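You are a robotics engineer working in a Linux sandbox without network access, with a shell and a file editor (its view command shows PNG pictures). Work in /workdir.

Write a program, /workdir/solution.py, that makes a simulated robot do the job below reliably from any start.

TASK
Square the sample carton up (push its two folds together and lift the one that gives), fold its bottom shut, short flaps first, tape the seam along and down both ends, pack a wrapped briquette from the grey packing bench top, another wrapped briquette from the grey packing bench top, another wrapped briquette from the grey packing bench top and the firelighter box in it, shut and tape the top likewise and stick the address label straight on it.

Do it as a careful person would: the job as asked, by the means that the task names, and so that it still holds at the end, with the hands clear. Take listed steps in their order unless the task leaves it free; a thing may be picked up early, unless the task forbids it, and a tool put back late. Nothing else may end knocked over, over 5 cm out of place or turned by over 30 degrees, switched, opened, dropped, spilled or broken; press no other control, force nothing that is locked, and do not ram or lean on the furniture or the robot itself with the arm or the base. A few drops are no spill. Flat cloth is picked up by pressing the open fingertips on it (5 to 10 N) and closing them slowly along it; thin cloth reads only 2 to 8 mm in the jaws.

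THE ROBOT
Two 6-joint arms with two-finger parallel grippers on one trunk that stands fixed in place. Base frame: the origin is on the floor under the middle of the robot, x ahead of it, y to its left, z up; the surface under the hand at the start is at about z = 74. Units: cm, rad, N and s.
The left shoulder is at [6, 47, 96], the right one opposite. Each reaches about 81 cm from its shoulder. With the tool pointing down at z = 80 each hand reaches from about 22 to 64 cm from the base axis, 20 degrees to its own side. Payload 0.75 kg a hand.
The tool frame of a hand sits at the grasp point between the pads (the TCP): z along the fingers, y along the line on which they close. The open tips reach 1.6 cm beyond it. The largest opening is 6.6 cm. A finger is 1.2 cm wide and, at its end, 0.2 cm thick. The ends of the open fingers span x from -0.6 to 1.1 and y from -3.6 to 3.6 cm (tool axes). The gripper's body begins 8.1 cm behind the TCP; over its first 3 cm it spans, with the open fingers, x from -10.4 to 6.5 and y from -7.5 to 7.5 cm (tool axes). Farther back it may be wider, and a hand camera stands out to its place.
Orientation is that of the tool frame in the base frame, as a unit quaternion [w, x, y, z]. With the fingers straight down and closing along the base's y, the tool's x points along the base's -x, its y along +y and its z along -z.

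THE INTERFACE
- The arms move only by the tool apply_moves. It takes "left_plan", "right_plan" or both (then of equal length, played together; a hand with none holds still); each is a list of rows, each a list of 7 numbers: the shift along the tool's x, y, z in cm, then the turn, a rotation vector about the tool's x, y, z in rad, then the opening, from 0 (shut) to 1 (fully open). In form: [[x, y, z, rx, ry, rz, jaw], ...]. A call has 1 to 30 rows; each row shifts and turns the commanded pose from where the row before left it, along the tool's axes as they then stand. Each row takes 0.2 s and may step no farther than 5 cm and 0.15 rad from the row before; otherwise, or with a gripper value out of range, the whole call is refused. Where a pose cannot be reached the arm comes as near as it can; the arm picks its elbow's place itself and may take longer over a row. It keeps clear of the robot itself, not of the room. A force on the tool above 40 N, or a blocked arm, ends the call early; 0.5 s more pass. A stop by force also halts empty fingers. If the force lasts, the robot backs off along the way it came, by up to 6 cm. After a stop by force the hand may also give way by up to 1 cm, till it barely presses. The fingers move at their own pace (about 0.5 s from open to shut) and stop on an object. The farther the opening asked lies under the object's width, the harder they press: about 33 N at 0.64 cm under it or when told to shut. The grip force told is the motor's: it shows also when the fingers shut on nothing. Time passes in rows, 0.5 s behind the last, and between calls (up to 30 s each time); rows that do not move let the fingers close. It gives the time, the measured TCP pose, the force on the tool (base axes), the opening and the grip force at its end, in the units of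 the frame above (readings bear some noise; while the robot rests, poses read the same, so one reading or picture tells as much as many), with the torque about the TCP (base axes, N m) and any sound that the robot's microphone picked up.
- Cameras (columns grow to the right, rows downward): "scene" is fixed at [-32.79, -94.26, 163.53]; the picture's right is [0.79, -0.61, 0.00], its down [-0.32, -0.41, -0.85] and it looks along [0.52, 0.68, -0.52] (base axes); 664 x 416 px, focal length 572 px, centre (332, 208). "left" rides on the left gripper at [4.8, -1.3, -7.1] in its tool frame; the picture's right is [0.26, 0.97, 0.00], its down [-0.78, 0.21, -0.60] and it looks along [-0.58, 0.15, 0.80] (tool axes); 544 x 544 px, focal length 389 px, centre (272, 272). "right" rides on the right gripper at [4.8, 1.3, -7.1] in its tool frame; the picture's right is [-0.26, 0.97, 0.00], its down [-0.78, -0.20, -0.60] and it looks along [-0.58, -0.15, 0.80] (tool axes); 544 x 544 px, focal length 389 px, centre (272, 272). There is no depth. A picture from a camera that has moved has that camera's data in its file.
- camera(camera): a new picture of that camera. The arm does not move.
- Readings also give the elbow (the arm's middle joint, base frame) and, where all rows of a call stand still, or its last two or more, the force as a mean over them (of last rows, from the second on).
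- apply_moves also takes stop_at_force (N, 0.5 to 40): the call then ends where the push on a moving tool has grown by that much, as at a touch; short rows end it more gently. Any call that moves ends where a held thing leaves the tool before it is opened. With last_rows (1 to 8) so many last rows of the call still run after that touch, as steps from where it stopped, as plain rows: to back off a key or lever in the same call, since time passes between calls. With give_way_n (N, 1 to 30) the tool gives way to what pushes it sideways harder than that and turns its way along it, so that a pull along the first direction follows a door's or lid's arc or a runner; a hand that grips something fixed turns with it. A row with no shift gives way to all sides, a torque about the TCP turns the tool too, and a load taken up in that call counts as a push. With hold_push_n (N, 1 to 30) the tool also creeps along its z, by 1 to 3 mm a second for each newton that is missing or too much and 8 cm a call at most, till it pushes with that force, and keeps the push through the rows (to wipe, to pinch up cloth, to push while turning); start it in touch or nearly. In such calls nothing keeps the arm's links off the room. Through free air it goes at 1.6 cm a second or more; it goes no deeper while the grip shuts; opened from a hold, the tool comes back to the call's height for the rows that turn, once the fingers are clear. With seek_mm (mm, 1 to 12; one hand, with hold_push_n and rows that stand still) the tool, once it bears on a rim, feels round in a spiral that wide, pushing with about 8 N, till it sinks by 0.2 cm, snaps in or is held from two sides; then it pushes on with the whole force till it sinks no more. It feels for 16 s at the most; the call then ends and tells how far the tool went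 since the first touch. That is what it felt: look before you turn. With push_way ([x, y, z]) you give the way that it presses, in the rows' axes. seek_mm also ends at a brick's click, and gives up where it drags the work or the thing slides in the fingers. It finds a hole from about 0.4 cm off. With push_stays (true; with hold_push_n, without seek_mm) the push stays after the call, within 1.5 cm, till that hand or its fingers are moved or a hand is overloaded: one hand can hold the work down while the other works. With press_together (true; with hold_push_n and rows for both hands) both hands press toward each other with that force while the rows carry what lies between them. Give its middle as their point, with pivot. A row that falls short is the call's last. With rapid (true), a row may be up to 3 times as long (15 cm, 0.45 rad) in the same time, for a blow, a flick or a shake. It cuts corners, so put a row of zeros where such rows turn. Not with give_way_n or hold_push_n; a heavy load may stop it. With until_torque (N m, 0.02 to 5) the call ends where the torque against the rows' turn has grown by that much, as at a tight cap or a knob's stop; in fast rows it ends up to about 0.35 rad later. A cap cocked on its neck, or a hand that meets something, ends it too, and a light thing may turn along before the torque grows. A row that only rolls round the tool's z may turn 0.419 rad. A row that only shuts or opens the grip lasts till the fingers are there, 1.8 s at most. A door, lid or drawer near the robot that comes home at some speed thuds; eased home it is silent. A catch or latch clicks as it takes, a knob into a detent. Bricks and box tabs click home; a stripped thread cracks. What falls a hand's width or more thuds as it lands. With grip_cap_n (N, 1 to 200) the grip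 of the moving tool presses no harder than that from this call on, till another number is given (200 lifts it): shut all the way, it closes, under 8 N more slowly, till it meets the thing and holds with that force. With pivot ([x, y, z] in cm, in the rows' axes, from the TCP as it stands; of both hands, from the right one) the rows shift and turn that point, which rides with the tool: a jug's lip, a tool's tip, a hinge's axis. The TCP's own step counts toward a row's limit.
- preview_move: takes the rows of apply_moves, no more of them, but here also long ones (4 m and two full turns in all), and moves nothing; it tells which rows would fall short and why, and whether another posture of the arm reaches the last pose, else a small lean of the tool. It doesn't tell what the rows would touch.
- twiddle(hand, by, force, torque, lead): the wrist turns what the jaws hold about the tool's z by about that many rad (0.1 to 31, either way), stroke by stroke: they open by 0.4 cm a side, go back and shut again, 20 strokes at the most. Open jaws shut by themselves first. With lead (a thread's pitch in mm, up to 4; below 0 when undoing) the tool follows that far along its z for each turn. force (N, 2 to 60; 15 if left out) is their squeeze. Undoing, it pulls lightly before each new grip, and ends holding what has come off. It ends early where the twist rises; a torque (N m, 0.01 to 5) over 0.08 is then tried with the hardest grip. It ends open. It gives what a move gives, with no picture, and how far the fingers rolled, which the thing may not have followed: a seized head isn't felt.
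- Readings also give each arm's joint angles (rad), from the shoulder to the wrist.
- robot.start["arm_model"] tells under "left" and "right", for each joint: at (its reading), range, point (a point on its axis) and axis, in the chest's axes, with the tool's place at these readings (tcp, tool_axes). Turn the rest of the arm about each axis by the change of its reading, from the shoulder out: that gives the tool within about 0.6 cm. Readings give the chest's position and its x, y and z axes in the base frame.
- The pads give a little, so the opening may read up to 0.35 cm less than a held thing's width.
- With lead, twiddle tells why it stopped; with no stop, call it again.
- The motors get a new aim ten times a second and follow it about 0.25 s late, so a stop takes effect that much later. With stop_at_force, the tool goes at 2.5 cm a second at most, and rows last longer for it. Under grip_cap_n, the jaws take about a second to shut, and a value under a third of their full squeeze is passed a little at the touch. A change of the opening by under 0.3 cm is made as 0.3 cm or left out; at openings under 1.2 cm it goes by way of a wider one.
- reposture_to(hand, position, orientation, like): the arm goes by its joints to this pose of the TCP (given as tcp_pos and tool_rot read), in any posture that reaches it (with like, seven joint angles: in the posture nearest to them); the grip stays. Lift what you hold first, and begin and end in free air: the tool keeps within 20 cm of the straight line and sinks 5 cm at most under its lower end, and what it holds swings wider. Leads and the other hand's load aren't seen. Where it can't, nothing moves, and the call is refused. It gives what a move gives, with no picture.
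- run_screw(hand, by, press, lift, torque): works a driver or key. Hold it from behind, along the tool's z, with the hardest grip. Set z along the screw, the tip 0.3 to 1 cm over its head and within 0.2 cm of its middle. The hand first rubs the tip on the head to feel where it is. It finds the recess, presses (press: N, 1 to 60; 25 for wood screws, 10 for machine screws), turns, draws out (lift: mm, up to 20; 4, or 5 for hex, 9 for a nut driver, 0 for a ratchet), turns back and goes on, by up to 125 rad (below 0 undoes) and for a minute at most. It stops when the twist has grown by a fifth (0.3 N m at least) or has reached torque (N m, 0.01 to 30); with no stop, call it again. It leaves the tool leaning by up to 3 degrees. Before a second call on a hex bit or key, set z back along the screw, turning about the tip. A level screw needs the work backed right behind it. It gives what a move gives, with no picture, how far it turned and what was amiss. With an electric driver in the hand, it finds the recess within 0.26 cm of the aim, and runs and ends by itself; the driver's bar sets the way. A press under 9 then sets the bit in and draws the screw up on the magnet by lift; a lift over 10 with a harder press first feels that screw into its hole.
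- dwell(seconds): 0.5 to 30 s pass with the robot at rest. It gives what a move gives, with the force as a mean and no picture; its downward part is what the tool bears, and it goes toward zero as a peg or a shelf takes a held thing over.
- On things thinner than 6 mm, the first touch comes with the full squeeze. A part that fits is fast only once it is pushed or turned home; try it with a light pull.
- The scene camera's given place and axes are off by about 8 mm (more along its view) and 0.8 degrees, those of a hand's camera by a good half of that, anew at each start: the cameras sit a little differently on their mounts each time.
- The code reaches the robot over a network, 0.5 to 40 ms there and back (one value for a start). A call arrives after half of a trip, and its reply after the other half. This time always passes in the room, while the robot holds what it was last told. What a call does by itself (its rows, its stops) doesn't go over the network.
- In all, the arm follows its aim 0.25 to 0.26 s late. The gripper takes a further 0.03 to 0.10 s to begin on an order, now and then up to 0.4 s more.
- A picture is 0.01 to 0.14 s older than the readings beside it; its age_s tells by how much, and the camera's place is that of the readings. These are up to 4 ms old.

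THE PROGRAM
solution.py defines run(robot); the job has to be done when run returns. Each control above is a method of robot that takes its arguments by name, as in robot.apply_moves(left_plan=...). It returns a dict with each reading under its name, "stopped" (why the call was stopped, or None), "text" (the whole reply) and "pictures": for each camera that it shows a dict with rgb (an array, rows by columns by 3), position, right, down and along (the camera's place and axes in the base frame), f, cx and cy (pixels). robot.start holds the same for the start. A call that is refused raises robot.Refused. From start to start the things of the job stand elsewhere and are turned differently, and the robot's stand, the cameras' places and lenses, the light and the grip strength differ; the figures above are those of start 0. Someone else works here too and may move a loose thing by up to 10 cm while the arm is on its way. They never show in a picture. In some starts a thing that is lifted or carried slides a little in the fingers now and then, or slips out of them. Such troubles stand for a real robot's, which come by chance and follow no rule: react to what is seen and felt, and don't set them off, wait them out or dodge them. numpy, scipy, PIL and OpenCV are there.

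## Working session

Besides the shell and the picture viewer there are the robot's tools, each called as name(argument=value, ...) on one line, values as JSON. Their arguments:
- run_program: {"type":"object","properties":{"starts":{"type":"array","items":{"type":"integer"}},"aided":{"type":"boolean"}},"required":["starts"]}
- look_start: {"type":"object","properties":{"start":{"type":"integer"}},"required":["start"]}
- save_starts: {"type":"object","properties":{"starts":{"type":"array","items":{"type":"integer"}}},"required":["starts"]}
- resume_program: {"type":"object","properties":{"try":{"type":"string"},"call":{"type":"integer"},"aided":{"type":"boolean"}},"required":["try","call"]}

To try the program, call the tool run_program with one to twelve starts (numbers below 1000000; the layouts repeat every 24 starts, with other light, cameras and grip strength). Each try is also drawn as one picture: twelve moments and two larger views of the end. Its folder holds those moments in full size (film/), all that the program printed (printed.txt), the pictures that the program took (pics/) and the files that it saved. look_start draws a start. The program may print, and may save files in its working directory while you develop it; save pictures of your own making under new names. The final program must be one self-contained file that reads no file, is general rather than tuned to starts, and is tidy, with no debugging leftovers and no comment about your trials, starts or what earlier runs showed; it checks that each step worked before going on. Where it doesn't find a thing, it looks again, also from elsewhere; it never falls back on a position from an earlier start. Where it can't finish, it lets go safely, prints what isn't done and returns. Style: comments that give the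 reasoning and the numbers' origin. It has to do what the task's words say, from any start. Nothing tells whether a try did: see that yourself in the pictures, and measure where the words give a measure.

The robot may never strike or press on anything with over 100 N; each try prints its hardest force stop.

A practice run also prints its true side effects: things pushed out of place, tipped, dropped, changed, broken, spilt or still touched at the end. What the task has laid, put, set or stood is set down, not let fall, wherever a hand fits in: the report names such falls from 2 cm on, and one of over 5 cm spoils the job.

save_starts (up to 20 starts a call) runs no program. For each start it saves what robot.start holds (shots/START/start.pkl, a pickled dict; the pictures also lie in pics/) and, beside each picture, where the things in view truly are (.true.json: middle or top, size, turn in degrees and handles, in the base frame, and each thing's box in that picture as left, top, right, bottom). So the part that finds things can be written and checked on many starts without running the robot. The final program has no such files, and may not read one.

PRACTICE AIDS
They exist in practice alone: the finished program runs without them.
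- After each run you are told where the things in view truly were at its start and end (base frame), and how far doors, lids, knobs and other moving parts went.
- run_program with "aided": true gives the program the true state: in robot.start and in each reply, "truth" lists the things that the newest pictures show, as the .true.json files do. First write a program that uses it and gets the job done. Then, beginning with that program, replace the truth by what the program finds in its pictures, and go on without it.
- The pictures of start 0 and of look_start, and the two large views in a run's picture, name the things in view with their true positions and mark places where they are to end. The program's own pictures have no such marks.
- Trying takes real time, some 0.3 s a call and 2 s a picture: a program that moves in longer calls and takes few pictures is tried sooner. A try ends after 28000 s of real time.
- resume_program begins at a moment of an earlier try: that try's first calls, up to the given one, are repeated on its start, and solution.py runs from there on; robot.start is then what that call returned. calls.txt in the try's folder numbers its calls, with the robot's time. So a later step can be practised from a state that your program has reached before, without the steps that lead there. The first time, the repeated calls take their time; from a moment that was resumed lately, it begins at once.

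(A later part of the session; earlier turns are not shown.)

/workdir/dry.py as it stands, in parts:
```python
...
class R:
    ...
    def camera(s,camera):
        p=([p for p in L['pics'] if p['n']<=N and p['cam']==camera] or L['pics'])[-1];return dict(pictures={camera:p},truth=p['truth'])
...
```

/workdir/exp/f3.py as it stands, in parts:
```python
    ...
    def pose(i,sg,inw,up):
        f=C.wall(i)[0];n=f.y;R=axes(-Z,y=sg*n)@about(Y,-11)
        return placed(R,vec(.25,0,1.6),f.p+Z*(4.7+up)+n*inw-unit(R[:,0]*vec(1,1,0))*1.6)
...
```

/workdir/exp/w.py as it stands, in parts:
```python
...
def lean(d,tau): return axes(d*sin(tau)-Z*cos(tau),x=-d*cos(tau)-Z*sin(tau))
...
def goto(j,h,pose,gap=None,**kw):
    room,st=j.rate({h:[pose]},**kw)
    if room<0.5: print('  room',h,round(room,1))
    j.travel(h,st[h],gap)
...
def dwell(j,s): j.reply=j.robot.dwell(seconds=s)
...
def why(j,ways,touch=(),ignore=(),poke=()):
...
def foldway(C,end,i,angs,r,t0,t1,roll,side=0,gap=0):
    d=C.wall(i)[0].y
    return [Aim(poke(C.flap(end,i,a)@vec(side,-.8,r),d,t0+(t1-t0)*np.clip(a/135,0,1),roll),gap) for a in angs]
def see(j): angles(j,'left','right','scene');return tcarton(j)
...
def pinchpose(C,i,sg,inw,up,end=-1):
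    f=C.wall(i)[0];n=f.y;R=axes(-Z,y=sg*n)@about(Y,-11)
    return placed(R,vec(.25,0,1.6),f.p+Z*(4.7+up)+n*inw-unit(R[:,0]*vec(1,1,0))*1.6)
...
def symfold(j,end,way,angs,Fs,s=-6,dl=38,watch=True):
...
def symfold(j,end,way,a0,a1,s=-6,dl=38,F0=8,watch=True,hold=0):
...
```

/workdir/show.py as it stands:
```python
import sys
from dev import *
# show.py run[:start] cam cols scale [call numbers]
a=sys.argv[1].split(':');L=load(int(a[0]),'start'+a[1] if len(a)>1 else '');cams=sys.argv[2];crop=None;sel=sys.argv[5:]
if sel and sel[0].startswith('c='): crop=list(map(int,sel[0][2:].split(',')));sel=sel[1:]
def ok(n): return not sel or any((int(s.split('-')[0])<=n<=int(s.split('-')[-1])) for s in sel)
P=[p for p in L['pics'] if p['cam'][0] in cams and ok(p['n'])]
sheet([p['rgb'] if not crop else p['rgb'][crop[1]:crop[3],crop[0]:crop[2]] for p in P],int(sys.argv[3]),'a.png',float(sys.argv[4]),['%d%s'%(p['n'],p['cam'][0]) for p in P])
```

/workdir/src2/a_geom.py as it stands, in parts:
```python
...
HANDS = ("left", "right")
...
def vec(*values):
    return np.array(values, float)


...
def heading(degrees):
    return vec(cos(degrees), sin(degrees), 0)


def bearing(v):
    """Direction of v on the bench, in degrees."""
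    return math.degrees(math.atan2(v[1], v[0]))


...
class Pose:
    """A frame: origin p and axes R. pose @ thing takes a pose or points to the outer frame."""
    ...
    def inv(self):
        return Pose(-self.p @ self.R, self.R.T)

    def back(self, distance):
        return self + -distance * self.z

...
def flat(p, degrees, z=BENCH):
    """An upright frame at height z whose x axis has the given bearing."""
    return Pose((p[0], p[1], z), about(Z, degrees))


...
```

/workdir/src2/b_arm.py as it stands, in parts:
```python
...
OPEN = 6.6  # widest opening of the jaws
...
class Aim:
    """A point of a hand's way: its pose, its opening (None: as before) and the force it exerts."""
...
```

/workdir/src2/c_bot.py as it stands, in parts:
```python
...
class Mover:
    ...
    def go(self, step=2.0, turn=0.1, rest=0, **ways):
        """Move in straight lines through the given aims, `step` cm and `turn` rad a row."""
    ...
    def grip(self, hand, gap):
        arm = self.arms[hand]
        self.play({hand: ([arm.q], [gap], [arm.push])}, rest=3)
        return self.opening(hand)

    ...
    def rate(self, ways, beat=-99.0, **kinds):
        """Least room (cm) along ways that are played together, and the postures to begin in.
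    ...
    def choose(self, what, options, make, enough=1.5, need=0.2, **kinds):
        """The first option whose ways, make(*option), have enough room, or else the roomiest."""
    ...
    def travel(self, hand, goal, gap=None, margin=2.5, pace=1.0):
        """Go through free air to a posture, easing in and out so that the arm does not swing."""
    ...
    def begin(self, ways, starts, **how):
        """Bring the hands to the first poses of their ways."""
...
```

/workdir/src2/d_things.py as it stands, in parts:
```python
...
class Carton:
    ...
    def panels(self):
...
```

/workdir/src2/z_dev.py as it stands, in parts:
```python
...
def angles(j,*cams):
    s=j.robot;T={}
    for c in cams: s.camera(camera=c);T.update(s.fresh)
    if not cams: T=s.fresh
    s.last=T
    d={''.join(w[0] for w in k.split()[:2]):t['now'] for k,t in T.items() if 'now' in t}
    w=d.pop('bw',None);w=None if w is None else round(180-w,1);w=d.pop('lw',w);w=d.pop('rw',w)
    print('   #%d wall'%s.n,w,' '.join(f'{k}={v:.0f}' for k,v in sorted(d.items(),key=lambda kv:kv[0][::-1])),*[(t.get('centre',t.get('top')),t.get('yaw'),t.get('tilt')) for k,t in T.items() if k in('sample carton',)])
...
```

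resume_program(try="runs/047_start18", call=285, aided=true)

```text
start 18: the program ran to its end; ended at 384 s after 25 calls; force stops 0; side effects: none; picture: runs/050_start18/film.png
truly, at the start (base frame, cm): wrapped briquette middle [27.0, -18.9, 75.9], turned 2.0 degrees; sample carton inside top [30.0, 21.5, 81.8], turned -90.0 degrees; wrapped briquette middle [27.0, -26.3, 75.9], turned 4.0 degrees; wrapped briquette middle [27.0, -11.5, 75.9], turned 0.0 degrees; firelighter box middle [46.0, -27.4, 75.5], turned 174.0 degrees; address label middle [44.5, -14.5, 81.5], turned -90.0 degrees; sample carton left wall middle [34.5, 25.0, 74.8], turned to 2.0 degrees (shut 90.0, open 0.0); sample carton left top flap middle [43.0, 25.0, 74.8], turned to 0.0 degrees (shut 90.0, open 0.0); sample carton front top flap middle [43.4, 21.5, 74.2], turned to 0.0 degrees (shut 90.0, open 0.0); sample carton back wall middle [34.5, 6.5, 75.1], turned to 178.0 degrees (shut 90.0, open 0.0); sample carton back top flap middle [43.4, 6.5, 75.1], turned to 0.0 degrees (shut 90.0, open 0.0); sample carton left bottom flap middle [26.0, 25.0, 74.8], turned to 0.0 degrees (shut 90.0, open 0.0); sample carton front bottom flap middle [25.6, 21.5, 74.2], turned to 0.0 degrees (shut 90.0, open 0.0); sample carton right wall middle [34.5, 3.0, 74.4], turned to 2.0 degrees (shut 90.0, open 0.0); sample carton back bottom flap middle [25.6, 6.5, 75.1], turned to 0.0 degrees (shut 90.0, open 0.0); label feeder middle [47.1, -14.5, 77.7], turned -90.0 degrees
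truly, at the end (base frame, cm): sample carton middle [42.1, 15.6, 79.2], turned -121.0 degrees; wrapped briquette middle [27.0, -18.9, 75.9], turned 2.0 degrees; wrapped briquette middle [27.0, -26.3, 75.9], turned 4.0 degrees; wrapped briquette middle [27.0, -11.5, 75.9], turned 0.0 degrees; firelighter box middle [46.0, -27.4, 75.5], turned 174.0 degrees; address label middle [44.5, -14.5, 81.5], turned -90.0 degrees; sample carton back top flap middle [26.7, 24.7, 87.2], turned to -41.7 degrees (shut 90.0, open 0.0); sample carton front top flap middle [44.3, 14.3, 87.1], turned to -42.9 degrees (shut 90.0, open 0.0); sample carton right top flap middle [29.7, 9.9, 87.7], turned to -0.0 degrees (shut 90.0, open 0.0); sample carton back wall middle [28.8, 23.4, 79.2], turned to 90.8 degrees (shut 90.0, open 0.0); sample carton right wall middle [29.7, 9.9, 79.2], turned to 89.2 degrees (shut 90.0, open 0.0); sample carton left top flap middle [41.2, 29.1, 87.7], turned to 0.0 degrees (shut 90.0, open 0.0); sample carton front bottom flap middle [38.8, 17.6, 74.2], turned to 90.2 degrees (shut 90.0, open 0.0); sample carton right bottom flap middle [31.7, 13.2, 74.6], turned to 89.9 degrees (shut 90.0, open 0.0); sample carton left wall middle [41.2, 29.1, 79.2], turned to 89.2 degrees (shut 90.0, open 0.0); label feeder middle [47.1, -14.5, 77.7], turned -90.0 degrees
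truly, parts that move: sample carton left wall turns from 90 (shut) to 0 (open) degrees: 2 at the start, 2 to 89.2 on the way, 89.2 at the end; sample carton left top flap turns from 90 (shut) to 0 (open) degrees: 0 at the start, 0 to 0 on the way, 0 at the end; sample carton front top flap turns from 90 (shut) to 0 (open) degrees: 0 at the start, -86.4 to 1.1 on the way, -42.9 at the end; sample carton back wall turns from 90 (shut) to 0 (open) degrees: 178 at the start, 90.8 to 178 on the way, 90.8 at the end; sample carton back top flap turns from 90 (shut) to 0 (open) degrees: 0 at the start, -84.9 to 0.8 on the way, -41.7 at the end; sample carton left bottom flap turns from 90 (shut) to 0 (open) degrees: 0 at the start, 0 to 90 on the way, 89.9 at the end; sample carton front bottom flap turns from 90 (shut) to 0 (open) degrees: 0 at the start, 0 to 90.2 on the way, 90.2 at the end; sample carton right wall turns from 90 (shut) to 0 (open) degrees: 2 at the start, 2 to 89.2 on the way, 89.2 at the end
3 r [39.4  9.4 91.1] d [ 0.7 -0.9 -0.8] r1.2 F [-0.  8.  2.] g 0.0  
{'left': np.float64(7.318048453198189), 'right': np.float64(6.334348268862302)}
   #294 wall 89.2 bb=90 fb=90 rb=90 bt=-16 ft=-22 lt=0 rt=-0 ([42.5, 15.1, 79.2], -122.0, 90)
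#295 l [24.4 19.1 91. ] d [-0.2  0.2 -0.2] r0.8 F [ 8. -7.  1.] g 0.0  
#295 r [40.7  8.6 90.8] d [-0.8  0.1 -0.5] r0.8 F [-6.  2.  1.] g 0.0  
{'left': np.float64(6.965325940445661), 'right': np.float64(7.371898536370982)}
   #296 wall 89.2 bb=90 fb=90 rb=90 bt=-23 ft=-24 lt=0 rt=-0 ([42.1, 15.4, 79.3], -122.0, 90)
#297 l [23.4 19.7 90.4] d [-0.1  0.2  0.1] r0.5 F [ 7. -6.  4.] g 0.0  
#297 r [41.7  8.  90.2] d [-1.1  0.5 -0.1] r1.1 F [-5.  4.  5.] g 0.0  
{'left': np.float64(6.609489671568384), 'right': np.float64(9.17501687048777)}
   #298 wall 89.2 bb=90 fb=90 rb=90 bt=-35 ft=-31 lt=0 rt=-0 ([42.1, 15.6, 79.2], -121.0, 90)
#299 l [22.6 20.2 89.7] d [-0.   0.2  0.1] r0.2 F [ 5. -5.  4.] g 0.0  
#299 r [42.5  7.5 89.5] d [ 0.9 -1.  -0.5] r1.3 F [-3.  3.  4.] g 0.0  
{'left': np.float64(6.44385600406013), 'right': np.float64(7.204389546045981)}
   #300 wall 89.2 bb=90 fb=90 rb=90 bt=-47 ft=-61 lt=0 rt=-0 ([42.1, 15.5, 79.2], -122.0, 90)
#301 l [21.9 20.6 88.8] d [-0.1  0.1  0.1] r0.1 F [ 5. -5.  4.] g 0.0  
#301 r [43.2  7.1 88.5] d [ 0.6 -0.8 -0.3] r1.0 F [-2.  2.  6.] g 0.0  
{'left': np.float64(6.252258683283865), 'right': np.float64(5.857883094608557)}
   #302 wall 89.2 bb=90 fb=90 lb=90 rb=90 bt=-59 ft=-68 lt=0 rt=-0 ([42.1, 15.5, 79.2], -122.0, 90)
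#303 l [21.4 20.9 87.7] d [-0.1  0.2 -0.1] r0.4 F [ 2. -3.  6.] g 0.0  
#303 r [43.7  6.8 87.5] d [ 0.3 -0.6 -0.2] r0.9 F [-2. -1.  6.] g 0.0  
{'left': np.float64(6.017093025059541), 'right': np.float64(5.056748139692008)}
   #304 wall 89.2 bb=90 fb=90 lb=90 rb=90 bt=-74 ft=-77 lt=0 rt=-0 ([42.1, 15.5, 79.2], -122.0, 90)
#305 l [21.1 21.1 86.5] d [-0.   0.1  0. ] r0.2 F [ 2. -2.  6.] g 0.0  
#305 r [44.   6.6 86.3] d [ 0.2 -0.5 -0.1] r0.7 F [ 0. -0.  5.] g 0.0  
{'left': np.float64(5.903645754606551), 'right': np.float64(4.438377498045154)}
   #306 wall 89.2 bb=90 fb=90 lb=90 rb=90 bt=-85 ft=-86 lt=0 rt=-0 ([42.1, 15.6, 79.2], -121.0, 90)
#307 l [21.1 21.1 94.5] d [-0.2  0.2 -0.1] r0.5 F [ 0.  0. -2.] g 0.0  
#307 r [44.   6.6 94.3] d [ 0.1 -0.2 -0.5] r0.6 F [ 2.  2. -1.] g 0.0  
   #310 wall 89.2 bb=90 fb=90 rb=90 bt=-42 ft=-43 lt=0 rt=-0 ([42.1, 15.6, 79.2], -121.0, 90)
   carton [35.46 19.5  79.24] x 59.0 z [0. 0. 1.] 89.2 [90. 90. 90. 90.] [-43.   0. -42.  -0.]
```

```bash
cd /workdir && cat >> exp/w.py <<'E'
def itemload(hold,half):
    S=vec(*[(u,v,0,half[2]) for u in np.linspace(half[2]-half[0],half[0]-half[2],4) for v in{half[2]-half[1],half[1]-half[2]}]);S[:,:3]=hold.inv()@S[:,:3];return S
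def carry(j,h,item,half,goals,holds,up=8,gap=.7):
    def mk(goal,hold): return {h:[Aim(goal@hold+Z*up,2*half[1]+gap),goal@hold]}
    opts=[(g,k) for k in holds if j.rate({h:[Aim(item@k+Z*7,OPEN),item@k]},poke=('bench',))[0]>.3 for g in goals]
    (goal,hold),W,st=j.choose('put',opts,mk,poke=('bench',),need=-9,enough=1.2);print(goal.p,bearing(goal.x),hold.p,hold.z);why(j,W)
    goto(j,h,item@hold+Z*7,OPEN);j.go(step=1.5,**{h:item@hold});print('gap',j.grip(h,0));j.go(**{h:item@hold+Z*7});j.arms[h].load=itemload(hold,half)
    j.travel(h,j.rate(W)[1][h]);j.go(step=1.2,rest=2,**{h:goal@hold+.1*Z});j.grip(h,2*half[1]+gap);j.arms[h].load=np.zeros((0,4));j.go(**{h:goal@hold+Z*up});return goal
def things(j,cam):
    for t in j.robot.camera(camera=cam)['truth']:
        if t['name'] in('wrapped briquette','firelighter box','address label'):
            C=j.carton;print('   ',t['name'][-9:],(C.pose.inv()@t['centre']).round(1),t['centre'],t['yaw'],t['tilt'])
E
cat > exp/v2.py <<'E'
def main(j):
    C=see(j);d=C.pose.x;B=[flat((27,y),a,75.9) for y,a in((-11.5,0),(-18.9,2),(-26.3,4))]+[flat((46,-27.4),174,75.5)];H=[vec(6,1.9,1.9)]*3+[vec(4.5,2.5,1.5)]
    P=C.panels();j.world['carton']=[b for k,b in enumerate(P) if k%3!=1]
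    park={'left':Pose((30,35,105),lean(X,0)),'right':Pose((32,-28,95),lean(heading(40),0))}
    for k,(s,z) in enumerate(((0,76.25),(4.2,76.6),(-4.2,76.6),(0,79.7))):
        j.world['goods']=[(b,h) for b,h in zip(B[k+1:],H[k+1:])]
        goto(j,'left',park['left'])
        relay=carry(j,'right',B[k],H[k],[flat((29,-1.5),a,B[k].p[2]) for a in(-50,130)],[Pose((0,0,.7),lean(sg*X,0)) for sg in(1,-1)],gap=1.5)
        goto(j,'right',park['right'])
        carry(j,'left',relay,H[k],[flat(C.pose.p+s*d,bearing(d)+a,z) for a in(90,-90)],[Pose((sg*u,0,.7),lean(sg*X,t)) for t,u in((20,3),(15,2.5),(20,2.5),(15,2),(10,1.5)) for sg in(1,-1)],up=17 if k<3 else 14)
        things(j,'left')
    see(j)
E
T=50 ./go exp/v2.py 50 310
```

```text
   carton [35.46 19.5  79.24] x 59.0 z [0. 0. 1.] 89.2 [90. 90. 90. 90.] [-43.   0. -42.  -0.]
[29.  -1.5 75.9] -50.0 [0.  0.  0.7] [ 0.  0. -1.]
right n=5 joint1 row4 8.5; bench row4 s0 1.0;
gap 0.0
[35.46 19.5  76.25] -30.98612023145364 [3.  0.  0.7] [ 0.34  0.   -0.94]
left n=8 joint1 row7 15.2; bench row7 s0 1.3; carton row7 s26 1.6;
gap 0.0
    briquette [-37.3 -12.5  -3.4] [27.0, -18.9, 75.9] 2.0 0
    briquette [-43.6 -16.3  -3.4] [27.0, -26.3, 75.9] 4.0 0
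    briquette [-30.9  -8.7  -3.4] [27.0, -11.5, 75.9] 0.0 0
    ghter box [-34.8 -33.2  -3.8] [46.0, -27.4, 75.5] 174.0 0
    ess label [-24.5 -25.3   2.2] [44.5, -14.5, 81.5] -90.0 0
[29.  -1.5 75.9] -50.0 [0.  0.  0.7] [ 0.  0. -1.]
right n=5 joint1 row4 8.5; bench row4 s0 1.0;
gap 0.0
[37.62 23.1  76.6 ] 149.01387976854636 [2.5 0.  0.7] [ 0.34  0.   -0.94]
left n=8 joint5 row7 -1.0; bench row7 s0 1.6; carton row7 s12 -1.2;
gap 0.0
Traceback (most recent call last):
  File "/workdir/dry.py", line 27, in <module>
    G['run'](R());print('dry ok',spy[0].n)
    ~~~~~~~~^^^^^
  File "solution.py", line 655, in run
    main(j)
    ~~~~^^^
  File "solution.py", line 914, in main
    carry(j,'left',relay,H[k],[flat(C.pose.p+s*d,bearing(d)+a,z) for a in(90,-90)],[Pose((sg*u,0,.7),lean(sg*X,t)) for t,u in((20,3),(15,2.5),(20,2.5),(15,2),(10,1.5)) for sg in(1,-1)],up=17 if k<3 else 14)
    ~~~~~^^^^^^^^^^^^^^^^^^^^^^^^^^^^^^^^^^^^^^^^^^^^^^^^^^^^^^^^^^^^^^^^^^^^^^^^^^^^^^^^^^^^^^^^^^^^^^^^^^^^^^^^^^^^^^^^^^^^^^^^^^^^^^^^^^^^^^^^^^^^^^^^^^^^^^^^^^^^^^^^^^^^^^^^^^^^^^^^^^^^^^^^^^^^^^^^^^^^^
  File "solution.py", line 899, in carry
    j.travel(h,j.rate(W)[1][h]);j.go(step=1.2,rest=2,**{h:goal@hold+.1*Z});j.grip(h,2*half[1]+gap);j.arms[h].load=np.zeros((0,4));j.go(**{h:goal@hold+Z*up});return goal
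                                ~~~~^^^^^^^^^^^^^^^^^^^^^^^^^^^^^^^^^^^^^^
  File "solution.py", line 404, in go
    raise Trouble(f"the {hand} arm cannot reach along its way")
sol.Trouble: the left arm cannot reach along its way
```

```bash
cd /workdir && sed -i 's/\[flat(C.pose.p+s\*d,bearing(d)+a,z) for a in(90,-90)\]/[flat(C.pose.p+s*d,bearing(d)+a,z)@Pose(R=about(X,-np.sign(a*s)*12)) for a in(90,-90)]/' exp/v2.py && T=50 ./go exp/v2.py 50 310 | grep -v "^    "
```

```text
   carton [35.46 19.5  79.24] x 59.0 z [0. 0. 1.] 89.2 [90. 90. 90. 90.] [-43.   0. -42.  -0.]
[29.  -1.5 75.9] -50.0 [0.  0.  0.7] [ 0.  0. -1.]
right n=5 joint1 row4 8.5; bench row4 s0 1.0;
gap 0.0
[35.46 19.5  76.25] -30.98612023145364 [3.  0.  0.7] [ 0.34  0.   -0.94]
left n=8 joint1 row7 15.2; bench row7 s0 1.3; carton row7 s26 1.6;
gap 0.0
[29.  -1.5 75.9] -50.0 [0.  0.  0.7] [ 0.  0. -1.]
right n=5 joint1 row4 8.5; bench row4 s0 1.0;
gap 0.0
[37.62 23.1  76.6 ] 149.01387976854636 [2.  0.  0.7] [ 0.26  0.   -0.97]
left n=8 joint5 row0 2.4; bench row7 s0 1.1; carton row7 s12 0.8;
gap 0.0
[29.  -1.5 75.9] -50.0 [0.  0.  0.7] [ 0.  0. -1.]
right n=5 joint1 row4 8.5; bench row4 s0 1.0;
gap 0.0
[33.29 15.9  76.6 ] -30.98612023145364 [2.  0.  0.7] [ 0.26  0.   -0.97]
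left n=8 joint1 row7 15.1; bench row7 s0 1.1; carton row5 s12 0.8;
gap 0.0
[29.  -1.5 75.5] -50.0 [0.  0.  0.7] [ 0.  0. -1.]
right n=5 joint1 row4 8.4; bench row4 s0 0.6;
gap 0.0
[35.46 19.5  79.7 ] -30.98612023145364 [3.  0.  0.7] [ 0.34  0.   -0.94]
left n=7 joint1 row6 17.0;
gap 0.0
   carton [35.46 19.5  79.24] x 59.0 z [0. 0. 1.] 89.2 [90. 90. 90. 90.] [-43.   0. -42.  -0.]
dry ok 396
```

resume_program(try="runs/050_start18", call=310, aided=true)

```text
start 18: the program ran to its end; ended at 570 s after 86 calls; force stops 0; side effects: none; picture: runs/051_start18/film.png
truly, at the start (base frame, cm): wrapped briquette middle [27.0, -18.9, 75.9], turned 2.0 degrees; sample carton inside top [30.0, 21.5, 81.8], turned -90.0 degrees; wrapped briquette middle [27.0, -26.3, 75.9], turned 4.0 degrees; wrapped briquette middle [27.0, -11.5, 75.9], turned 0.0 degrees; firelighter box middle [46.0, -27.4, 75.5], turned 174.0 degrees; address label middle [44.5, -14.5, 81.5], turned -90.0 degrees; sample carton left wall middle [34.5, 25.0, 74.8], turned to 2.0 degrees (shut 90.0, open 0.0); sample carton left top flap middle [43.0, 25.0, 74.8], turned to 0.0 degrees (shut 90.0, open 0.0); sample carton front top flap middle [43.4, 21.5, 74.2], turned to 0.0 degrees (shut 90.0, open 0.0); sample carton back wall middle [34.5, 6.5, 75.1], turned to 178.0 degrees (shut 90.0, open 0.0); sample carton back top flap middle [43.4, 6.5, 75.1], turned to 0.0 degrees (shut 90.0, open 0.0); sample carton left bottom flap middle [26.0, 25.0, 74.8], turned to 0.0 degrees (shut 90.0, open 0.0); sample carton front bottom flap middle [25.6, 21.5, 74.2], turned to 0.0 degrees (shut 90.0, open 0.0); sample carton right wall middle [34.5, 3.0, 74.4], turned to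 2.0 degrees (shut 90.0, open 0.0); sample carton back bottom flap middle [25.6, 6.5, 75.1], turned to 0.0 degrees (shut 90.0, open 0.0); label feeder middle [47.1, -14.5, 77.7], turned -90.0 degrees
truly, at the end (base frame, cm): sample carton middle [41.9, 15.0, 79.2], turned -121.0 degrees; wrapped briquette middle [37.9, 23.8, 76.6], turned 152.0 degrees; wrapped briquette middle [34.0, 17.0, 76.3], turned -27.0 degrees; firelighter box middle [35.5, 19.7, 79.6], turned -31.0 degrees; address label middle [44.5, -14.5, 81.5], turned -90.0 degrees; sample carton front top flap middle [44.1, 13.7, 87.1], turned to -42.8 degrees (shut 90.0, open 0.0); sample carton left top flap middle [40.9, 28.5, 87.7], turned to -0.1 degrees (shut 90.0, open 0.0); sample carton right top flap middle [29.5, 9.2, 87.7], turned to -0.0 degrees (shut 90.0, open 0.0); sample carton back top flap middle [26.4, 24.0, 87.2], turned to -41.6 degrees (shut 90.0, open 0.0); sample carton back wall middle [28.6, 22.7, 79.2], turned to 90.8 degrees (shut 90.0, open 0.0); sample carton left wall middle [40.9, 28.5, 79.2], turned to 89.2 degrees (shut 90.0, open 0.0); sample carton right wall middle [29.5, 9.2, 79.2], turned to 89.2 degrees (shut 90.0, open 0.0); sample carton front bottom flap middle [38.6, 16.9, 74.2], turned to 90.1 degrees (shut 90.0, open 0.0); sample carton left bottom flap middle [39.0, 25.1, 74.6], turned to 89.8 degrees (shut 90.0, open 0.0); sample carton right bottom flap middle [31.4, 12.5, 74.6], turned to 89.8 degrees (shut 90.0, open 0.0); label feeder middle [47.1, -14.5, 77.7], turned -90.0 degrees
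truly, parts that move: sample carton left wall turns from 90 (shut) to 0 (open) degrees: 2 at the start, 2 to 89.2 on the way, 89.2 at the end; sample carton left top flap turns from 90 (shut) to 0 (open) degrees: 0 at the start, -0.1 to 0 on the way, -0.1 at the end; sample carton front top flap turns from 90 (shut) to 0 (open) degrees: 0 at the start, -86.4 to 1.1 on the way, -42.8 at the end; sample carton back wall turns from 90 (shut) to 0 (open) degrees: 178 at the start, 90.8 to 178 on the way, 90.8 at the end; sample carton back top flap turns from 90 (shut) to 0 (open) degrees: 0 at the start, -84.9 to 0.8 on the way, -41.6 at the end; sample carton left bottom flap turns from 90 (shut) to 0 (open) degrees: 0 at the start, 0 to 90 on the way, 89.8 at the end; sample carton front bottom flap turns from 90 (shut) to 0 (open) degrees: 0 at the start, 0 to 90.2 on the way, 90.1 at the end; sample carton right wall turns from 90 (shut) to 0 (open) degrees: 2 at the start, 2 to 89.2 on the way, 89.2 at the end
d [ 0.  -0.   0.4] r0.5 F [-1.  0.  0.] g 4.52  
#372 l [35.1 15.  94.3] d [-0.1  0.3 -0.2] r0.6 F [ 1. -0. -4.] g 4.52  
    briquette [ 1.   0.7 -3. ] [35.4, 20.7, 76.2] -27.0 90
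    briquette [ 5.   0.1 -2.6] [37.9, 23.8, 76.6] 152.0 0
    briquette [-2.7 -0.1 -2.9] [34.1, 17.1, 76.3] -27.0 48
    ghter box [-34.8 -33.2  -3.8] [46.0, -27.4, 75.5] 174.0 0
    ess label [-24.5 -25.3   2.2] [44.5, -14.5, 81.5] -90.0 0
#374 l [ 30.  35. 105.] d [-0.2  0.1  0.2] r0.2 F [ 2. -1. -0.] g 4.52  
[29.  -1.5 75.5] -50.0 [0.  0.  0.7] [ 0.  0. -1.]
right n=5 joint1 row4 8.4; bench row4 s0 0.6;
#375 r [ 46.  -27.4  83.2] d [-0.  -0.2  0.1] r0.3 F [-4. -1.  1.] g 6.6  
#376 r [ 46.  -27.4  76.2] d [-0.  -0.3  0.1] r0.5 F [1. 1. 0.] g 6.6  
#377 r [ 46.  -27.4  76.2] d [ 0.  -0.3  0.1] r0.4 F [-1. -0.  5.] g 4.92  
gap 4.92
#378 r [ 46.  -27.4  83.2] d [-0.1 -0.4 -0.2] r0.5 F [ 0.  1. -4.] g 4.92  
#379 r [33.2 -3.8 85.4] d [-0.1  0.   0.2] r0.4 F [-2. -4. -1.] g 4.92  
#380 r [29.  -1.5 84.2] d [ 0.  -0.1  0.1] r0.1 F [-2. -4.  0.] g 4.92  
#381 r [29.  -1.5 76.3] d [-0.1 -0.   0.1] r0.3 F [0. 1. 0.] g 4.92  
#382 r [29.  -1.5 76.3] d [-0.1 -0.   0.1] r0.2 F [0. 0. 1.] g 6.52  
#383 r [29.  -1.5 84.2] d [-0.1 -0.1 -0.5] r0.8 F [ 1. -0. -2.] g 6.52  
#384 r [ 32. -28.  95.] d [-0.1  0.1 -0.2] r0.5 F [ 3.  2. -1.] g 6.52  
[35.46 19.5  79.7 ] -30.98612023145364 [3.  0.  0.7] [ 0.34  0.   -0.94]
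left n=7 joint1 row6 17.0;
#385 l [30.9 -3.8 83.2] d [-0.1  0.   0.4] r0.4 F [0. 0. 2.] g 6.6  
#386 l [30.9 -3.8 76.2] d [-0.1 -0.   0.5] r0.4 F [ 1. -2.  1.] g 6.6  
#387 l [30.9 -3.8 76.2] d [-0.1 -0.   0.4] r0.4 F [ 1. -1.  5.] g 4.92  
gap 4.92
#388 l [30.9 -3.8 83.2] d [-0.2  0.2 -0.6] r0.9 F [ 0. -0. -4.] g 4.92  
#389 l [38.  18.  94.4] d [-0.2  0.1 -0.2] r0.6 F [ 4. -3. -0.] g 4.92  
#390 l [38.  18.  80.5] d [0.  0.2 0.3] r0.8 F [-0. -0.  3.] g 4.92  
#391 l [38.  18.  80.5] d [-0.1  0.2  0. ] r0.4 F [0. 0. 1.] g 5.72  
#392 l [38.  18.  94.4] d [-0.2  0.1 -0. ] r0.6 F [ 1. -1. -2.] g 5.72  
    briquette [ 1.   0.7 -3. ] [35.4, 20.7, 76.2] -27.0 90
    briquette [ 5.   0.1 -2.6] [37.9, 23.8, 76.6] 152.0 0
    briquette [-2.9 -0.  -2.9] [34.0, 17.0, 76.3] -27.0 43
    ghter box [0.2 0.1 0.4] [35.5, 19.7, 79.6] -31.0 0
    ess label [-24.5 -25.3   2.2] [44.5, -14.5, 81.5] -90.0 0
   #396 wall 89.2 fb=90 lb=90 rb=90 bt=-42 ft=-43 lt=-0 rt=-0 ([41.9, 15.0, 79.2], -121.0, 90)
   carton [35.22 18.84 79.24] x 59.3 z [-0.  0.  1.] 89.2 [90. 90. 90. 90.] [-43.  -0. -42.  -0.]
```

```bash
cd /workdir && grep -E "^gap|^    br" runs/051_start18/printed.txt | head -24; ./py show.py 51 l 3 0.7 320-395
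```

```text
gap 3.64
gap 3.68
    briquette [ 0.2  0.2 -2.9] [35.4, 19.8, 76.3] -29.0 0
    briquette [-43.6 -16.3  -3.4] [27.0, -26.3, 75.9] 4.0 0
    briquette [-37.3 -12.5  -3.4] [27.0, -18.9, 75.9] 2.0 0
gap 3.64
gap 3.64
    briquette [-2.2  0.  -2.9] [34.3, 17.6, 76.3] -28.0 30
    briquette [ 5.   0.1 -2.6] [37.9, 23.8, 76.6] 152.0 0
    briquette [-43.6 -16.3  -3.4] [27.0, -26.3, 75.9] 4.0 0
gap 3.64
gap 3.64
    briquette [ 1.   0.7 -3. ] [35.4, 20.7, 76.2] -27.0 90
    briquette [ 5.   0.1 -2.6] [37.9, 23.8, 76.6] 152.0 0
    briquette [-2.7 -0.1 -2.9] [34.1, 17.1, 76.3] -27.0 48
gap 4.92
gap 4.92
    briquette [ 1.   0.7 -3. ] [35.4, 20.7, 76.2] -27.0 90
    briquette [ 5.   0.1 -2.6] [37.9, 23.8, 76.6] 152.0 0
    briquette [-2.9 -0.  -2.9] [34.0, 17.0, 76.3] -27.0 43
```

View /workdir/tmp/a.png

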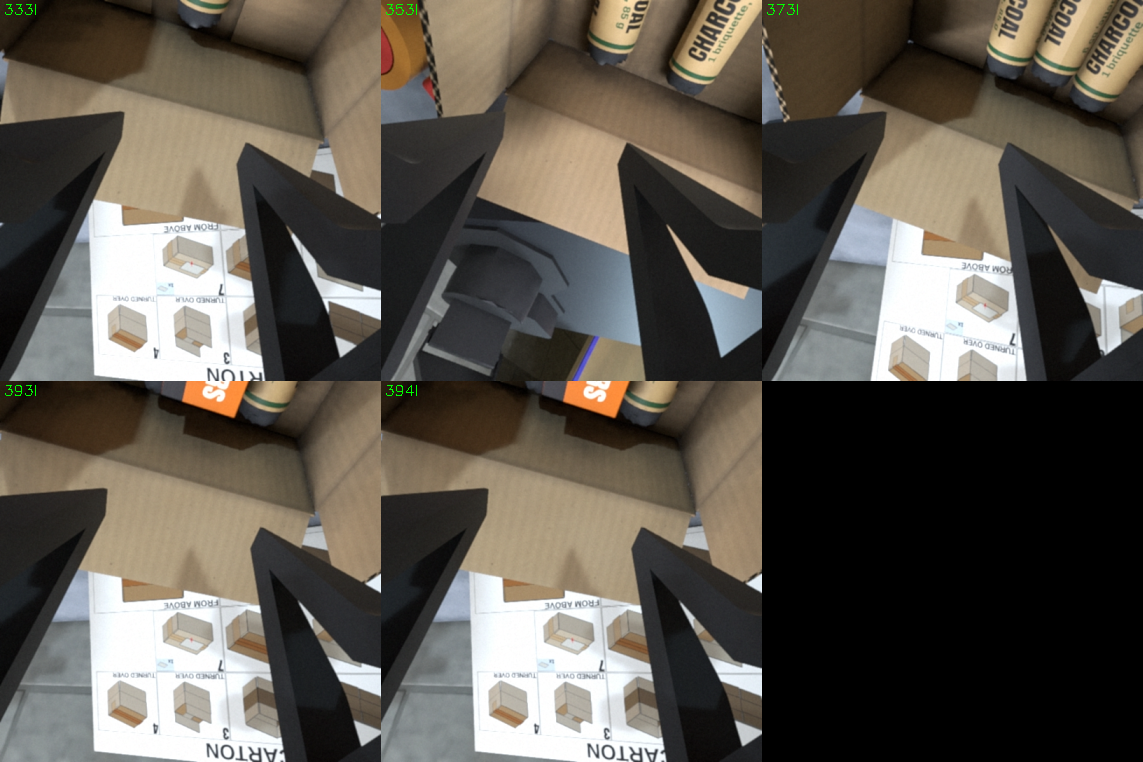

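```bash
cd /workdir && cat > exp/v3.py <<'E'
def main(j):
    j.robot.verbose=False
    C=see(j);end=1;angs=[-25,0,20,45,70,90,112,125,112,90,70,50]
    def mk(t1,rl,rr):
        W={'left':foldway(C,end,1,angs,4,50,t1,rl),'right':foldway(C,end,3,angs,4,50,t1,rr)}
        return {h:w+[w[-1].pose.back(4)+Z*3] for h,w in W.items()}
    P=C.panels();j.world['long']=P[0:3]+P[6:9]+[P[3],P[9]]
    o,W,st=j.choose('fold',[(t1,rl,rr) for t1 in(24,) for rl in(135,-135,110,-110,90,-90) for rr in(135,-135,110,-110,90,-90)],mk,ignore=('carton',),touch=('long',),need=-1);print(o);why(j,W,ignore=('carton',))
    del j.world['long'];j.begin(W,st)
    part=lambda a,b:j.go(step=.7,**{h:W[h][a:b] for h in HANDS})
    part(1,4)
    for n in(0,0,0,1,1,2,4):
        part(4,8)
        for _ in range(n): dwell(j,30)
        angles(j,'scene');part(8,12);dwell(j,2);angles(j,'scene')
    dwell(j,30);angles(j,'scene');part(12,13);see(j)
E
./go exp/v3.py 51 396
```

```text
   carton [35.22 18.84 79.24] x 59.3 z [-0.  0.  1.] 89.2 [90. 90. 90. 90.] [-43.  -0. -42.  -0.]
(24, 135, -90)
left n=15 joint1 row0 14.1; long row7 s9 0.1;
right n=15 joint1 row7 6.6; long row7 s2 0.5;
apart [7, 17, 12] 9.5
   carton [35.22 18.84 79.24] x 59.3 z [-0.  0.  1.] 89.2 [90. 90. 90. 90.] [-43.  -0. -42.  -0.]
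dry ok 452
```

resume_program(try="runs/051_start18", call=396, aided=true)

```text
start 18: the program ran to its end; ended at 920 s after 57 calls; force stops 0; side effects: none; picture: runs/052_start18/film.png
truly, at the start (base frame, cm): wrapped briquette middle [27.0, -18.9, 75.9], turned 2.0 degrees; sample carton inside top [30.0, 21.5, 81.8], turned -90.0 degrees; wrapped briquette middle [27.0, -26.3, 75.9], turned 4.0 degrees; wrapped briquette middle [27.0, -11.5, 75.9], turned 0.0 degrees; firelighter box middle [46.0, -27.4, 75.5], turned 174.0 degrees; address label middle [44.5, -14.5, 81.5], turned -90.0 degrees; sample carton left wall middle [34.5, 25.0, 74.8], turned to 2.0 degrees (shut 90.0, open 0.0); sample carton left top flap middle [43.0, 25.0, 74.8], turned to 0.0 degrees (shut 90.0, open 0.0); sample carton front top flap middle [43.4, 21.5, 74.2], turned to 0.0 degrees (shut 90.0, open 0.0); sample carton back wall middle [34.5, 6.5, 75.1], turned to 178.0 degrees (shut 90.0, open 0.0); sample carton back top flap middle [43.4, 6.5, 75.1], turned to 0.0 degrees (shut 90.0, open 0.0); sample carton left bottom flap middle [26.0, 25.0, 74.8], turned to 0.0 degrees (shut 90.0, open 0.0); sample carton front bottom flap middle [25.6, 21.5, 74.2], turned to 0.0 degrees (shut 90.0, open 0.0); sample carton right wall middle [34.5, 3.0, 74.4], turned to 2.0 degrees (shut 90.0, open 0.0); sample carton back bottom flap middle [25.6, 6.5, 75.1], turned to 0.0 degrees (shut 90.0, open 0.0); label feeder middle [47.1, -14.5, 77.7], turned -90.0 degrees
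truly, at the end (base frame, cm): sample carton middle [42.3, 15.9, 79.2], turned -122.0 degrees; wrapped briquette middle [38.2, 24.3, 76.6], turned 153.0 degrees; wrapped briquette middle [32.9, 15.3, 76.6], turned -32.0 degrees; firelighter box middle [35.0, 18.5, 78.7], turned -29.0 degrees; address label middle [44.5, -14.5, 81.5], turned -90.0 degrees; sample carton right top flap middle [31.6, 13.2, 85.6], turned to 63.1 degrees (shut 90.0, open 0.0); sample carton left top flap middle [39.7, 26.2, 85.1], turned to 71.4 degrees (shut 90.0, open 0.0); sample carton right wall middle [29.8, 10.3, 79.2], turned to 89.2 degrees (shut 90.0, open 0.0); sample carton left wall middle [41.5, 29.3, 79.2], turned to 89.2 degrees (shut 90.0, open 0.0); sample carton back top flap middle [26.9, 25.1, 87.2], turned to -41.3 degrees (shut 90.0, open 0.0); sample carton front top flap middle [44.5, 14.5, 87.1], turned to -42.5 degrees (shut 90.0, open 0.0); sample carton left bottom flap middle [39.6, 26.1, 74.5], turned to 89.7 degrees (shut 90.0, open 0.0); sample carton right bottom flap middle [31.8, 13.5, 74.5], turned to 89.7 degrees (shut 90.0, open 0.0); sample carton back wall middle [29.1, 23.7, 79.2], turned to 90.8 degrees (shut 90.0, open 0.0); sample carton back bottom flap middle [32.3, 21.7, 74.2], turned to 90.0 degrees (shut 90.0, open 0.0); red tape gun middle [36.1, 47.1, 76.9], turned 9.0 degrees
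truly, parts that move: sample carton left wall turns from 90 (shut) to 0 (open) degrees: 2 at the start, 2 to 89.2 on the way, 89.2 at the end; sample carton left top flap turns from 90 (shut) to 0 (open) degrees: 0 at the start, 0 to 118.8 on the way, 71.4 at the end; sample carton front top flap turns from 90 (shut) to 0 (open) degrees: 0 at the start, -42.9 to 0 on the way, -42.5 at the end; sample carton back wall turns from 90 (shut) to 0 (open) degrees: 178 at the start, 90.8 to 178 on the way, 90.8 at the end; sample carton back top flap turns from 90 (shut) to 0 (open) degrees: 0 at the start, -41.7 to 0 on the way, -41.3 at the end; sample carton left bottom flap turns from 90 (shut) to 0 (open) degrees: 0 at the start, 0 to 89.9 on the way, 89.7 at the end; sample carton front bottom flap turns from 90 (shut) to 0 (open) degrees: 0 at the start, 0 to 90.2 on the way, 90 at the end; sample carton right wall turns from 90 (shut) to 0 (open) degrees: 2 at the start, 2 to 89.2 on the way, 89.2 at the end
   #399 wall 89.2 fb=90 lb=90 rb=90 bt=-42 ft=-43 lt=0 rt=-1 ([42.1, 15.6, 79.2], -121.0, 90)
   carton [35.45 19.5  79.24] x 59.0 z [-0.  0.  1.] 89.2 [90. 90. 90. 90.] [-43.   0. -42.  -1.]
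(24, 135, -90)
left n=15 joint1 row0 13.9; long row7 s9 0.1;
right n=15 joint1 row7 6.0; long row7 s2 0.5;
apart [7, 17, 12] 9.5
#403 reposture right [-0.    0.01  0.    0.    0.06  0.   -0.07]
   #406 wall 89.2 fb=90 lb=90 rb=90 bt=-42 ft=-43 lt=114 rt=99 ([42.2, 15.8, 79.2], -122.0, 90)
   #409 wall 89.2 fb=90 lb=90 rb=90 bt=-42 ft=-43 lt=58 rt=52 ([42.2, 15.8, 79.2], -122.0, 90)
   #411 wall 89.2 fb=90 lb=90 rb=90 bt=-42 ft=-43 lt=114 rt=103 ([42.2, 15.8, 79.2], -122.0, 90)
   #414 wall 89.2 fb=90 lb=90 rb=90 bt=-42 ft=-43 lt=60 rt=55 ([42.2, 15.8, 79.2], -122.0, 90)
   #416 wall 89.2 fb=90 lb=90 rb=90 bt=-42 ft=-43 lt=114 rt=103 ([42.2, 15.8, 79.2], -122.0, 90)
   #419 wall 89.2 fb=90 lb=90 rb=90 bt=-42 ft=-43 lt=63 rt=57 ([42.2, 15.8, 79.2], -122.0, 90)
   #422 wall 89.2 fb=90 lb=90 rb=90 bt=-42 ft=-43 lt=117 rt=106 ([42.2, 15.8, 79.2], -122.0, 90)
   #425 wall 89.2 fb=90 lb=90 rb=90 bt=-42 ft=-43 lt=70 rt=62 ([42.2, 15.8, 79.2], -122.0, 90)
   #428 wall 89.2 fb=90 lb=90 rb=90 bt=-42 ft=-43 lt=118 rt=105 ([42.2, 15.8, 79.2], -122.0, 90)
   #431 wall 89.2 fb=90 lb=90 rb=90 bt=-42 ft=-43 lt=71 rt=63 ([42.2, 15.8, 79.2], -122.0, 90)
   #435 wall 89.2 fb=90 lb=90 rb=90 bt=-42 ft=-43 lt=118 rt=107 ([42.3, 15.9, 79.2], -122.0, 90)
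   #438 wall 89.2 fb=90 lb=90 rb=90 bt=-42 ft=-43 lt=71 rt=63 ([42.3, 15.9, 79.2], -122.0, 90)
   #444 wall 89.2 fb=90 lb=90 rb=90 bt=-41 ft=-42 lt=119 rt=107 ([42.3, 15.9, 79.2], -122.0, 90)
   #447 wall 89.2 fb=90 lb=90 rb=90 bt=-41 ft=-42 lt=71 rt=63 ([42.3, 15.9, 79.2], -122.0, 90)
   #449 wall 89.2 fb=90 lb=90 rb=90 bt=-41 ft=-42 lt=71 rt=63 ([42.3, 15.9, 79.2], -122.0, 90)
   #453 wall 89.2 bb=90 lb=90 rb=90 bt=-41 ft=-42 lt=71 rt=63 ([42.3, 15.9, 79.2], -122.0, 90)
   carton [35.67 19.8  79.22] x 58.5 z [ 0. -0.  1.] 89.2 [90. 90. 90. 90.] [-42.  71. -41.  63.]
```

```bash
cd /workdir && cat > exp/v4.py <<'E'
def main(j):
    j.robot.verbose=False
    C=see(j);things(j,'left');goto(j,'right',Pose((32,-28,95),lean(heading(40),0)))
    for i in(1,3):
        seq=[(1.5,6,6.6),(1.5,-2,6.6),(1.,-3.7,6.6),(1.5,6,6.6)]
        o,W,st=j.choose('crease',[(1,),(-1,)],lambda sg:{'left':[Aim(pinchpose(C,i,sg,a,b),g) for a,b,g in seq]},touch=('carton',),need=-9);why(j,W,touch=('carton',))
        j.begin(W,st);j.go(left=W['left'][1:3],step=.7);dwell(j,30);angles(j,'left');j.go(left=W['left'][3]);C=see(j)
    j.robot.verbose=True
    symfold(j,1,1,-42,90,s=-4,F0=6);see(j)
E
./go exp/v4.py 52 453 | grep -v "^{"
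```

```text
#487 l [28.  20.4 91.3] d [0. 0. 0.] r0.0 F [ 0.  0. -2.] g 0.0  
#487 r [39.2 12.3 91.2] d [0. 0. 0.] r0.0 F [ 2.  5. -2.] g 0.0  
#489 l [29.3 19.6 90.9] d [0. 0. 0.] r0.0 F [ 0.  0. -2.] g 0.0  
#489 r [37.9 13.1 90.8] d [0. 0. 0.] r0.0 F [ 2.  5. -2.] g 0.0  
#491 l [30.4 18.9 90.2] d [0. 0. 0.] r0.0 F [ 0.  0. -2.] g 0.0  
#491 r [36.8 13.8 90.1] d [0. 0. 0.] r0.0 F [ 2.  5. -2.] g 0.0  
#493 l [31.2 18.4 89.4] d [0. 0. 0.] r0.0 F [ 0.  0. -2.] g 0.0  
#493 r [36.  14.3 89.3] d [0. 0. 0.] r0.0 F [ 2.  5. -2.] g 0.0  
#495 l [31.9 18.  88.4] d [0. 0. 0.] r0.0 F [ 0.  0. -2.] g 0.0  
#495 r [35.3 14.7 88.4] d [0. 0. 0.] r0.0 F [ 2.  5. -2.] g 0.0  
#497 l [32.3 17.7 87.3] d [0. 0. 0.] r0.0 F [ 0.  0. -2.] g 0.0  
#497 r [34.9 15.  87.3] d [0. 0. 0.] r0.0 F [ 2.  5. -2.] g 0.0  
#499 l [32.6 17.6 86.1] d [0. 0. 0.] r0.0 F [ 0.  0. -2.] g 0.0  
#499 r [34.6 15.1 86.1] d [0. 0. 0.] r0.0 F [ 2.  5. -2.] g 0.0  
#501 l [32.6 17.6 94.1] d [0. 0. 0.] r0.0 F [ 0.  0. -2.] g 0.0  
#501 r [34.6 15.1 94.1] d [0. 0. 0.] r0.0 F [ 2.  5. -2.] g 0.0  
   carton [35.67 19.8  79.22] x 58.5 z [ 0. -0.  1.] 89.2 [90. 90. 90. 90.] [-42.  71. -41.  63.]
dry ok 504
```

resume_program(try="runs/052_start18", call=453, aided=true)

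```text
start 18: the program crashed; ended at 1024 s after 37 calls; force stops 0; side effects: order carton back top is still touched; order carton front top is still touched; picture: runs/053_start18/film.png
truly, at the start (base frame, cm): wrapped briquette middle [27.0, -18.9, 75.9], turned 2.0 degrees; sample carton inside top [30.0, 21.5, 81.8], turned -90.0 degrees; wrapped briquette middle [27.0, -26.3, 75.9], turned 4.0 degrees; wrapped briquette middle [27.0, -11.5, 75.9], turned 0.0 degrees; firelighter box middle [46.0, -27.4, 75.5], turned 174.0 degrees; address label middle [44.5, -14.5, 81.5], turned -90.0 degrees; sample carton left wall middle [34.5, 25.0, 74.8], turned to 2.0 degrees (shut 90.0, open 0.0); sample carton left top flap middle [43.0, 25.0, 74.8], turned to 0.0 degrees (shut 90.0, open 0.0); sample carton front top flap middle [43.4, 21.5, 74.2], turned to 0.0 degrees (shut 90.0, open 0.0); sample carton back wall middle [34.5, 6.5, 75.1], turned to 178.0 degrees (shut 90.0, open 0.0); sample carton back top flap middle [43.4, 6.5, 75.1], turned to 0.0 degrees (shut 90.0, open 0.0); sample carton left bottom flap middle [26.0, 25.0, 74.8], turned to 0.0 degrees (shut 90.0, open 0.0); sample carton front bottom flap middle [25.6, 21.5, 74.2], turned to 0.0 degrees (shut 90.0, open 0.0); sample carton right wall middle [34.5, 3.0, 74.4], turned to 2.0 degrees (shut 90.0, open 0.0); sample carton back bottom flap middle [25.6, 6.5, 75.1], turned to 0.0 degrees (shut 90.0, open 0.0); label feeder middle [47.1, -14.5, 77.7], turned -90.0 degrees
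truly, at the end (base frame, cm): sample carton middle [44.0, 15.2, 79.2], turned -120.0 degrees; wrapped briquette middle [37.1, 20.4, 76.2], turned -22.0 degrees; wrapped briquette middle [39.6, 23.7, 76.6], turned 154.0 degrees; firelighter box middle [36.6, 17.7, 78.5], turned -28.0 degrees; address label middle [44.5, -14.5, 81.5], turned -90.0 degrees; sample carton back top flap middle [31.5, 22.4, 88.0], turned to 14.6 degrees (shut 90.0, open 0.0); sample carton front top flap middle [43.4, 15.5, 88.1], turned to 9.7 degrees (shut 90.0, open 0.0); sample carton right top flap middle [33.6, 12.6, 84.6], turned to 79.2 degrees (shut 90.0, open 0.0); sample carton left top flap middle [41.0, 25.5, 84.7], turned to 78.6 degrees (shut 90.0, open 0.0); sample carton right wall middle [31.7, 9.4, 79.2], turned to 89.8 degrees (shut 90.0, open 0.0); sample carton front bottom flap middle [40.7, 17.1, 74.2], turned to 90.0 degrees (shut 90.0, open 0.0); sample carton left wall middle [42.9, 28.7, 79.2], turned to 89.8 degrees (shut 90.0, open 0.0); sample carton left bottom flap middle [41.0, 25.4, 74.5], turned to 89.7 degrees (shut 90.0, open 0.0); carton leaflet middle [69.4, 14.0, 87.3], turned -90.0 degrees; label feeder middle [47.1, -14.5, 77.7], turned -90.0 degrees; red tape gun middle [36.1, 47.1, 76.9], turned 9.0 degrees
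truly, parts that move: sample carton left wall turns from 90 (shut) to 0 (open) degrees: 2 at the start, 2 to 89.8 on the way, 89.8 at the end; sample carton left top flap turns from 90 (shut) to 0 (open) degrees: 0 at the start, 0 to 129.8 on the way, 78.6 at the end; sample carton front top flap turns from 90 (shut) to 0 (open) degrees: 0 at the start, -42.8 to 10.4 on the way, 9.7 at the end; sample carton back wall turns from 90 (shut) to 0 (open) degrees: 178 at the start, 90.2 to 178 on the way, 90.2 at the end; sample carton back top flap turns from 90 (shut) to 0 (open) degrees: 0 at the start, -41.6 to 14.6 on the way, 14.6 at the end; sample carton left bottom flap turns from 90 (shut) to 0 (open) degrees: 0 at the start, 0 to 89.8 on the way, 89.7 at the end; sample carton front bottom flap turns from 90 (shut) to 0 (open) degrees: 0 at the start, 0 to 90.1 on the way, 90 at the end; sample carton right wall turns from 90 (shut) to 0 (open) degrees: 2 at the start, 2 to 89.8 on the way, 89.8 at the end
, 16.1, 79.2], -122.0, 90)
#484 l [26.6 20.7 91.3] d [-0.1  0.1  0. ] r0.5 F [-4.  4.  0.] g 0.0  
#484 r [40.8 11.3 91. ] d [-0.1  0.1 -0.9] r0.7 F [ 3. -0. -2.] g 0.0  
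{'left': np.float64(5.753838264893616), 'right': np.float64(3.0)}
   #485 wall 89.2 fb=90 lb=90 bt=8 ft=10 lt=78 rt=78 ([42.3, 16.1, 79.2], -122.0, 90)
#486 l [28.  19.9 91.3] d [-0.3  0.2  0. ] r0.7 F [-11.  10.   4.] g 0.0  
#486 r [39.3 12.2 91. ] d [ 2.  -1.3 -0.9] r3.4 F [ 5. -5. -2.] g 0.0  
{'left': np.float64(6.323883028086224), 'right': np.float64(6.54610710783108)}
   #487 wall 89.2 fb=90 lb=90 bt=10 ft=10 lt=78 rt=78 ([43.1, 15.7, 79.2], -121.0, 90)
#488 l [29.4 19.  90.9] d [-0.8  0.5  0.3] r1.4 F [-18.  18.  11.] g 0.0  
#488 r [38.  13.  90.5] d [ 3.9 -2.3 -0.3] r6.8 F [  7. -16.   1.] g 0.0  
{'left': np.float64(7.691951950842759), 'right': np.float64(13.328314844300433)}
   #489 wall 89.8 fb=90 lb=90 bt=15 ft=10 lt=78 rt=79 ([43.5, 15.4, 79.2], -121.0, 90)
#490 l [30.5 18.4 90.2] d [-1.5  0.8  1. ] r2.4 F [-1.  1.  4.] g 0.0 stopped in row 3 (right hand): the arm was blocked (hand on the other arm); the commanded  
#490 r [36.9 13.6 89.8] d [ 5.8 -3.3  0.3] r8.4 F [2. 1. 1.] g 0.0 stopped in row 3 (right hand): the arm was blocked (hand on the other arm); the commanded  
Traceback (most recent call last):
  File "solution.py", line 655, in run
    main(j)
    ~~~~^^^
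  File "solution.py", line 913, in main
    symfold(j,1,1,-42,90,s=-4,F0=6);see(j)
    ~~~~~~~^^^^^^^^^^^^^^^^^^^^^^^^
  File "solution.py", line 887, in symfold
    j.go(step=.7,**{h:hook(C,end,I[h],a,way,s*d,*O[h],F[h],dl) for h in HANDS})
    ~~~~^^^^^^^^^^^^^^^^^^^^^^^^^^^^^^^^^^^^^^^^^^^^^^^^^^^^^^^^^^^^^^^^^^^^^^^
  File "solution.py", line 408, in go
    self.play({hand: [interp1d(times, column, axis=0)(np.arange(1, times[-1] + 1))
    ~~~~~~~~~^^^^^^^^^^^^^^^^^^^^^^^^^^^^^^^^^^^^^^^^^^^^^^^^^^^^^^^^^^^^^^^^^^^^^
  File "solution.py", line 376, in play
    raise Trouble(self.reply["stopped"])
<run_path>.Trouble: stopped in row 3 (right hand): the arm was blocked (hand on the other arm); the commanded pose is now the measured one
```

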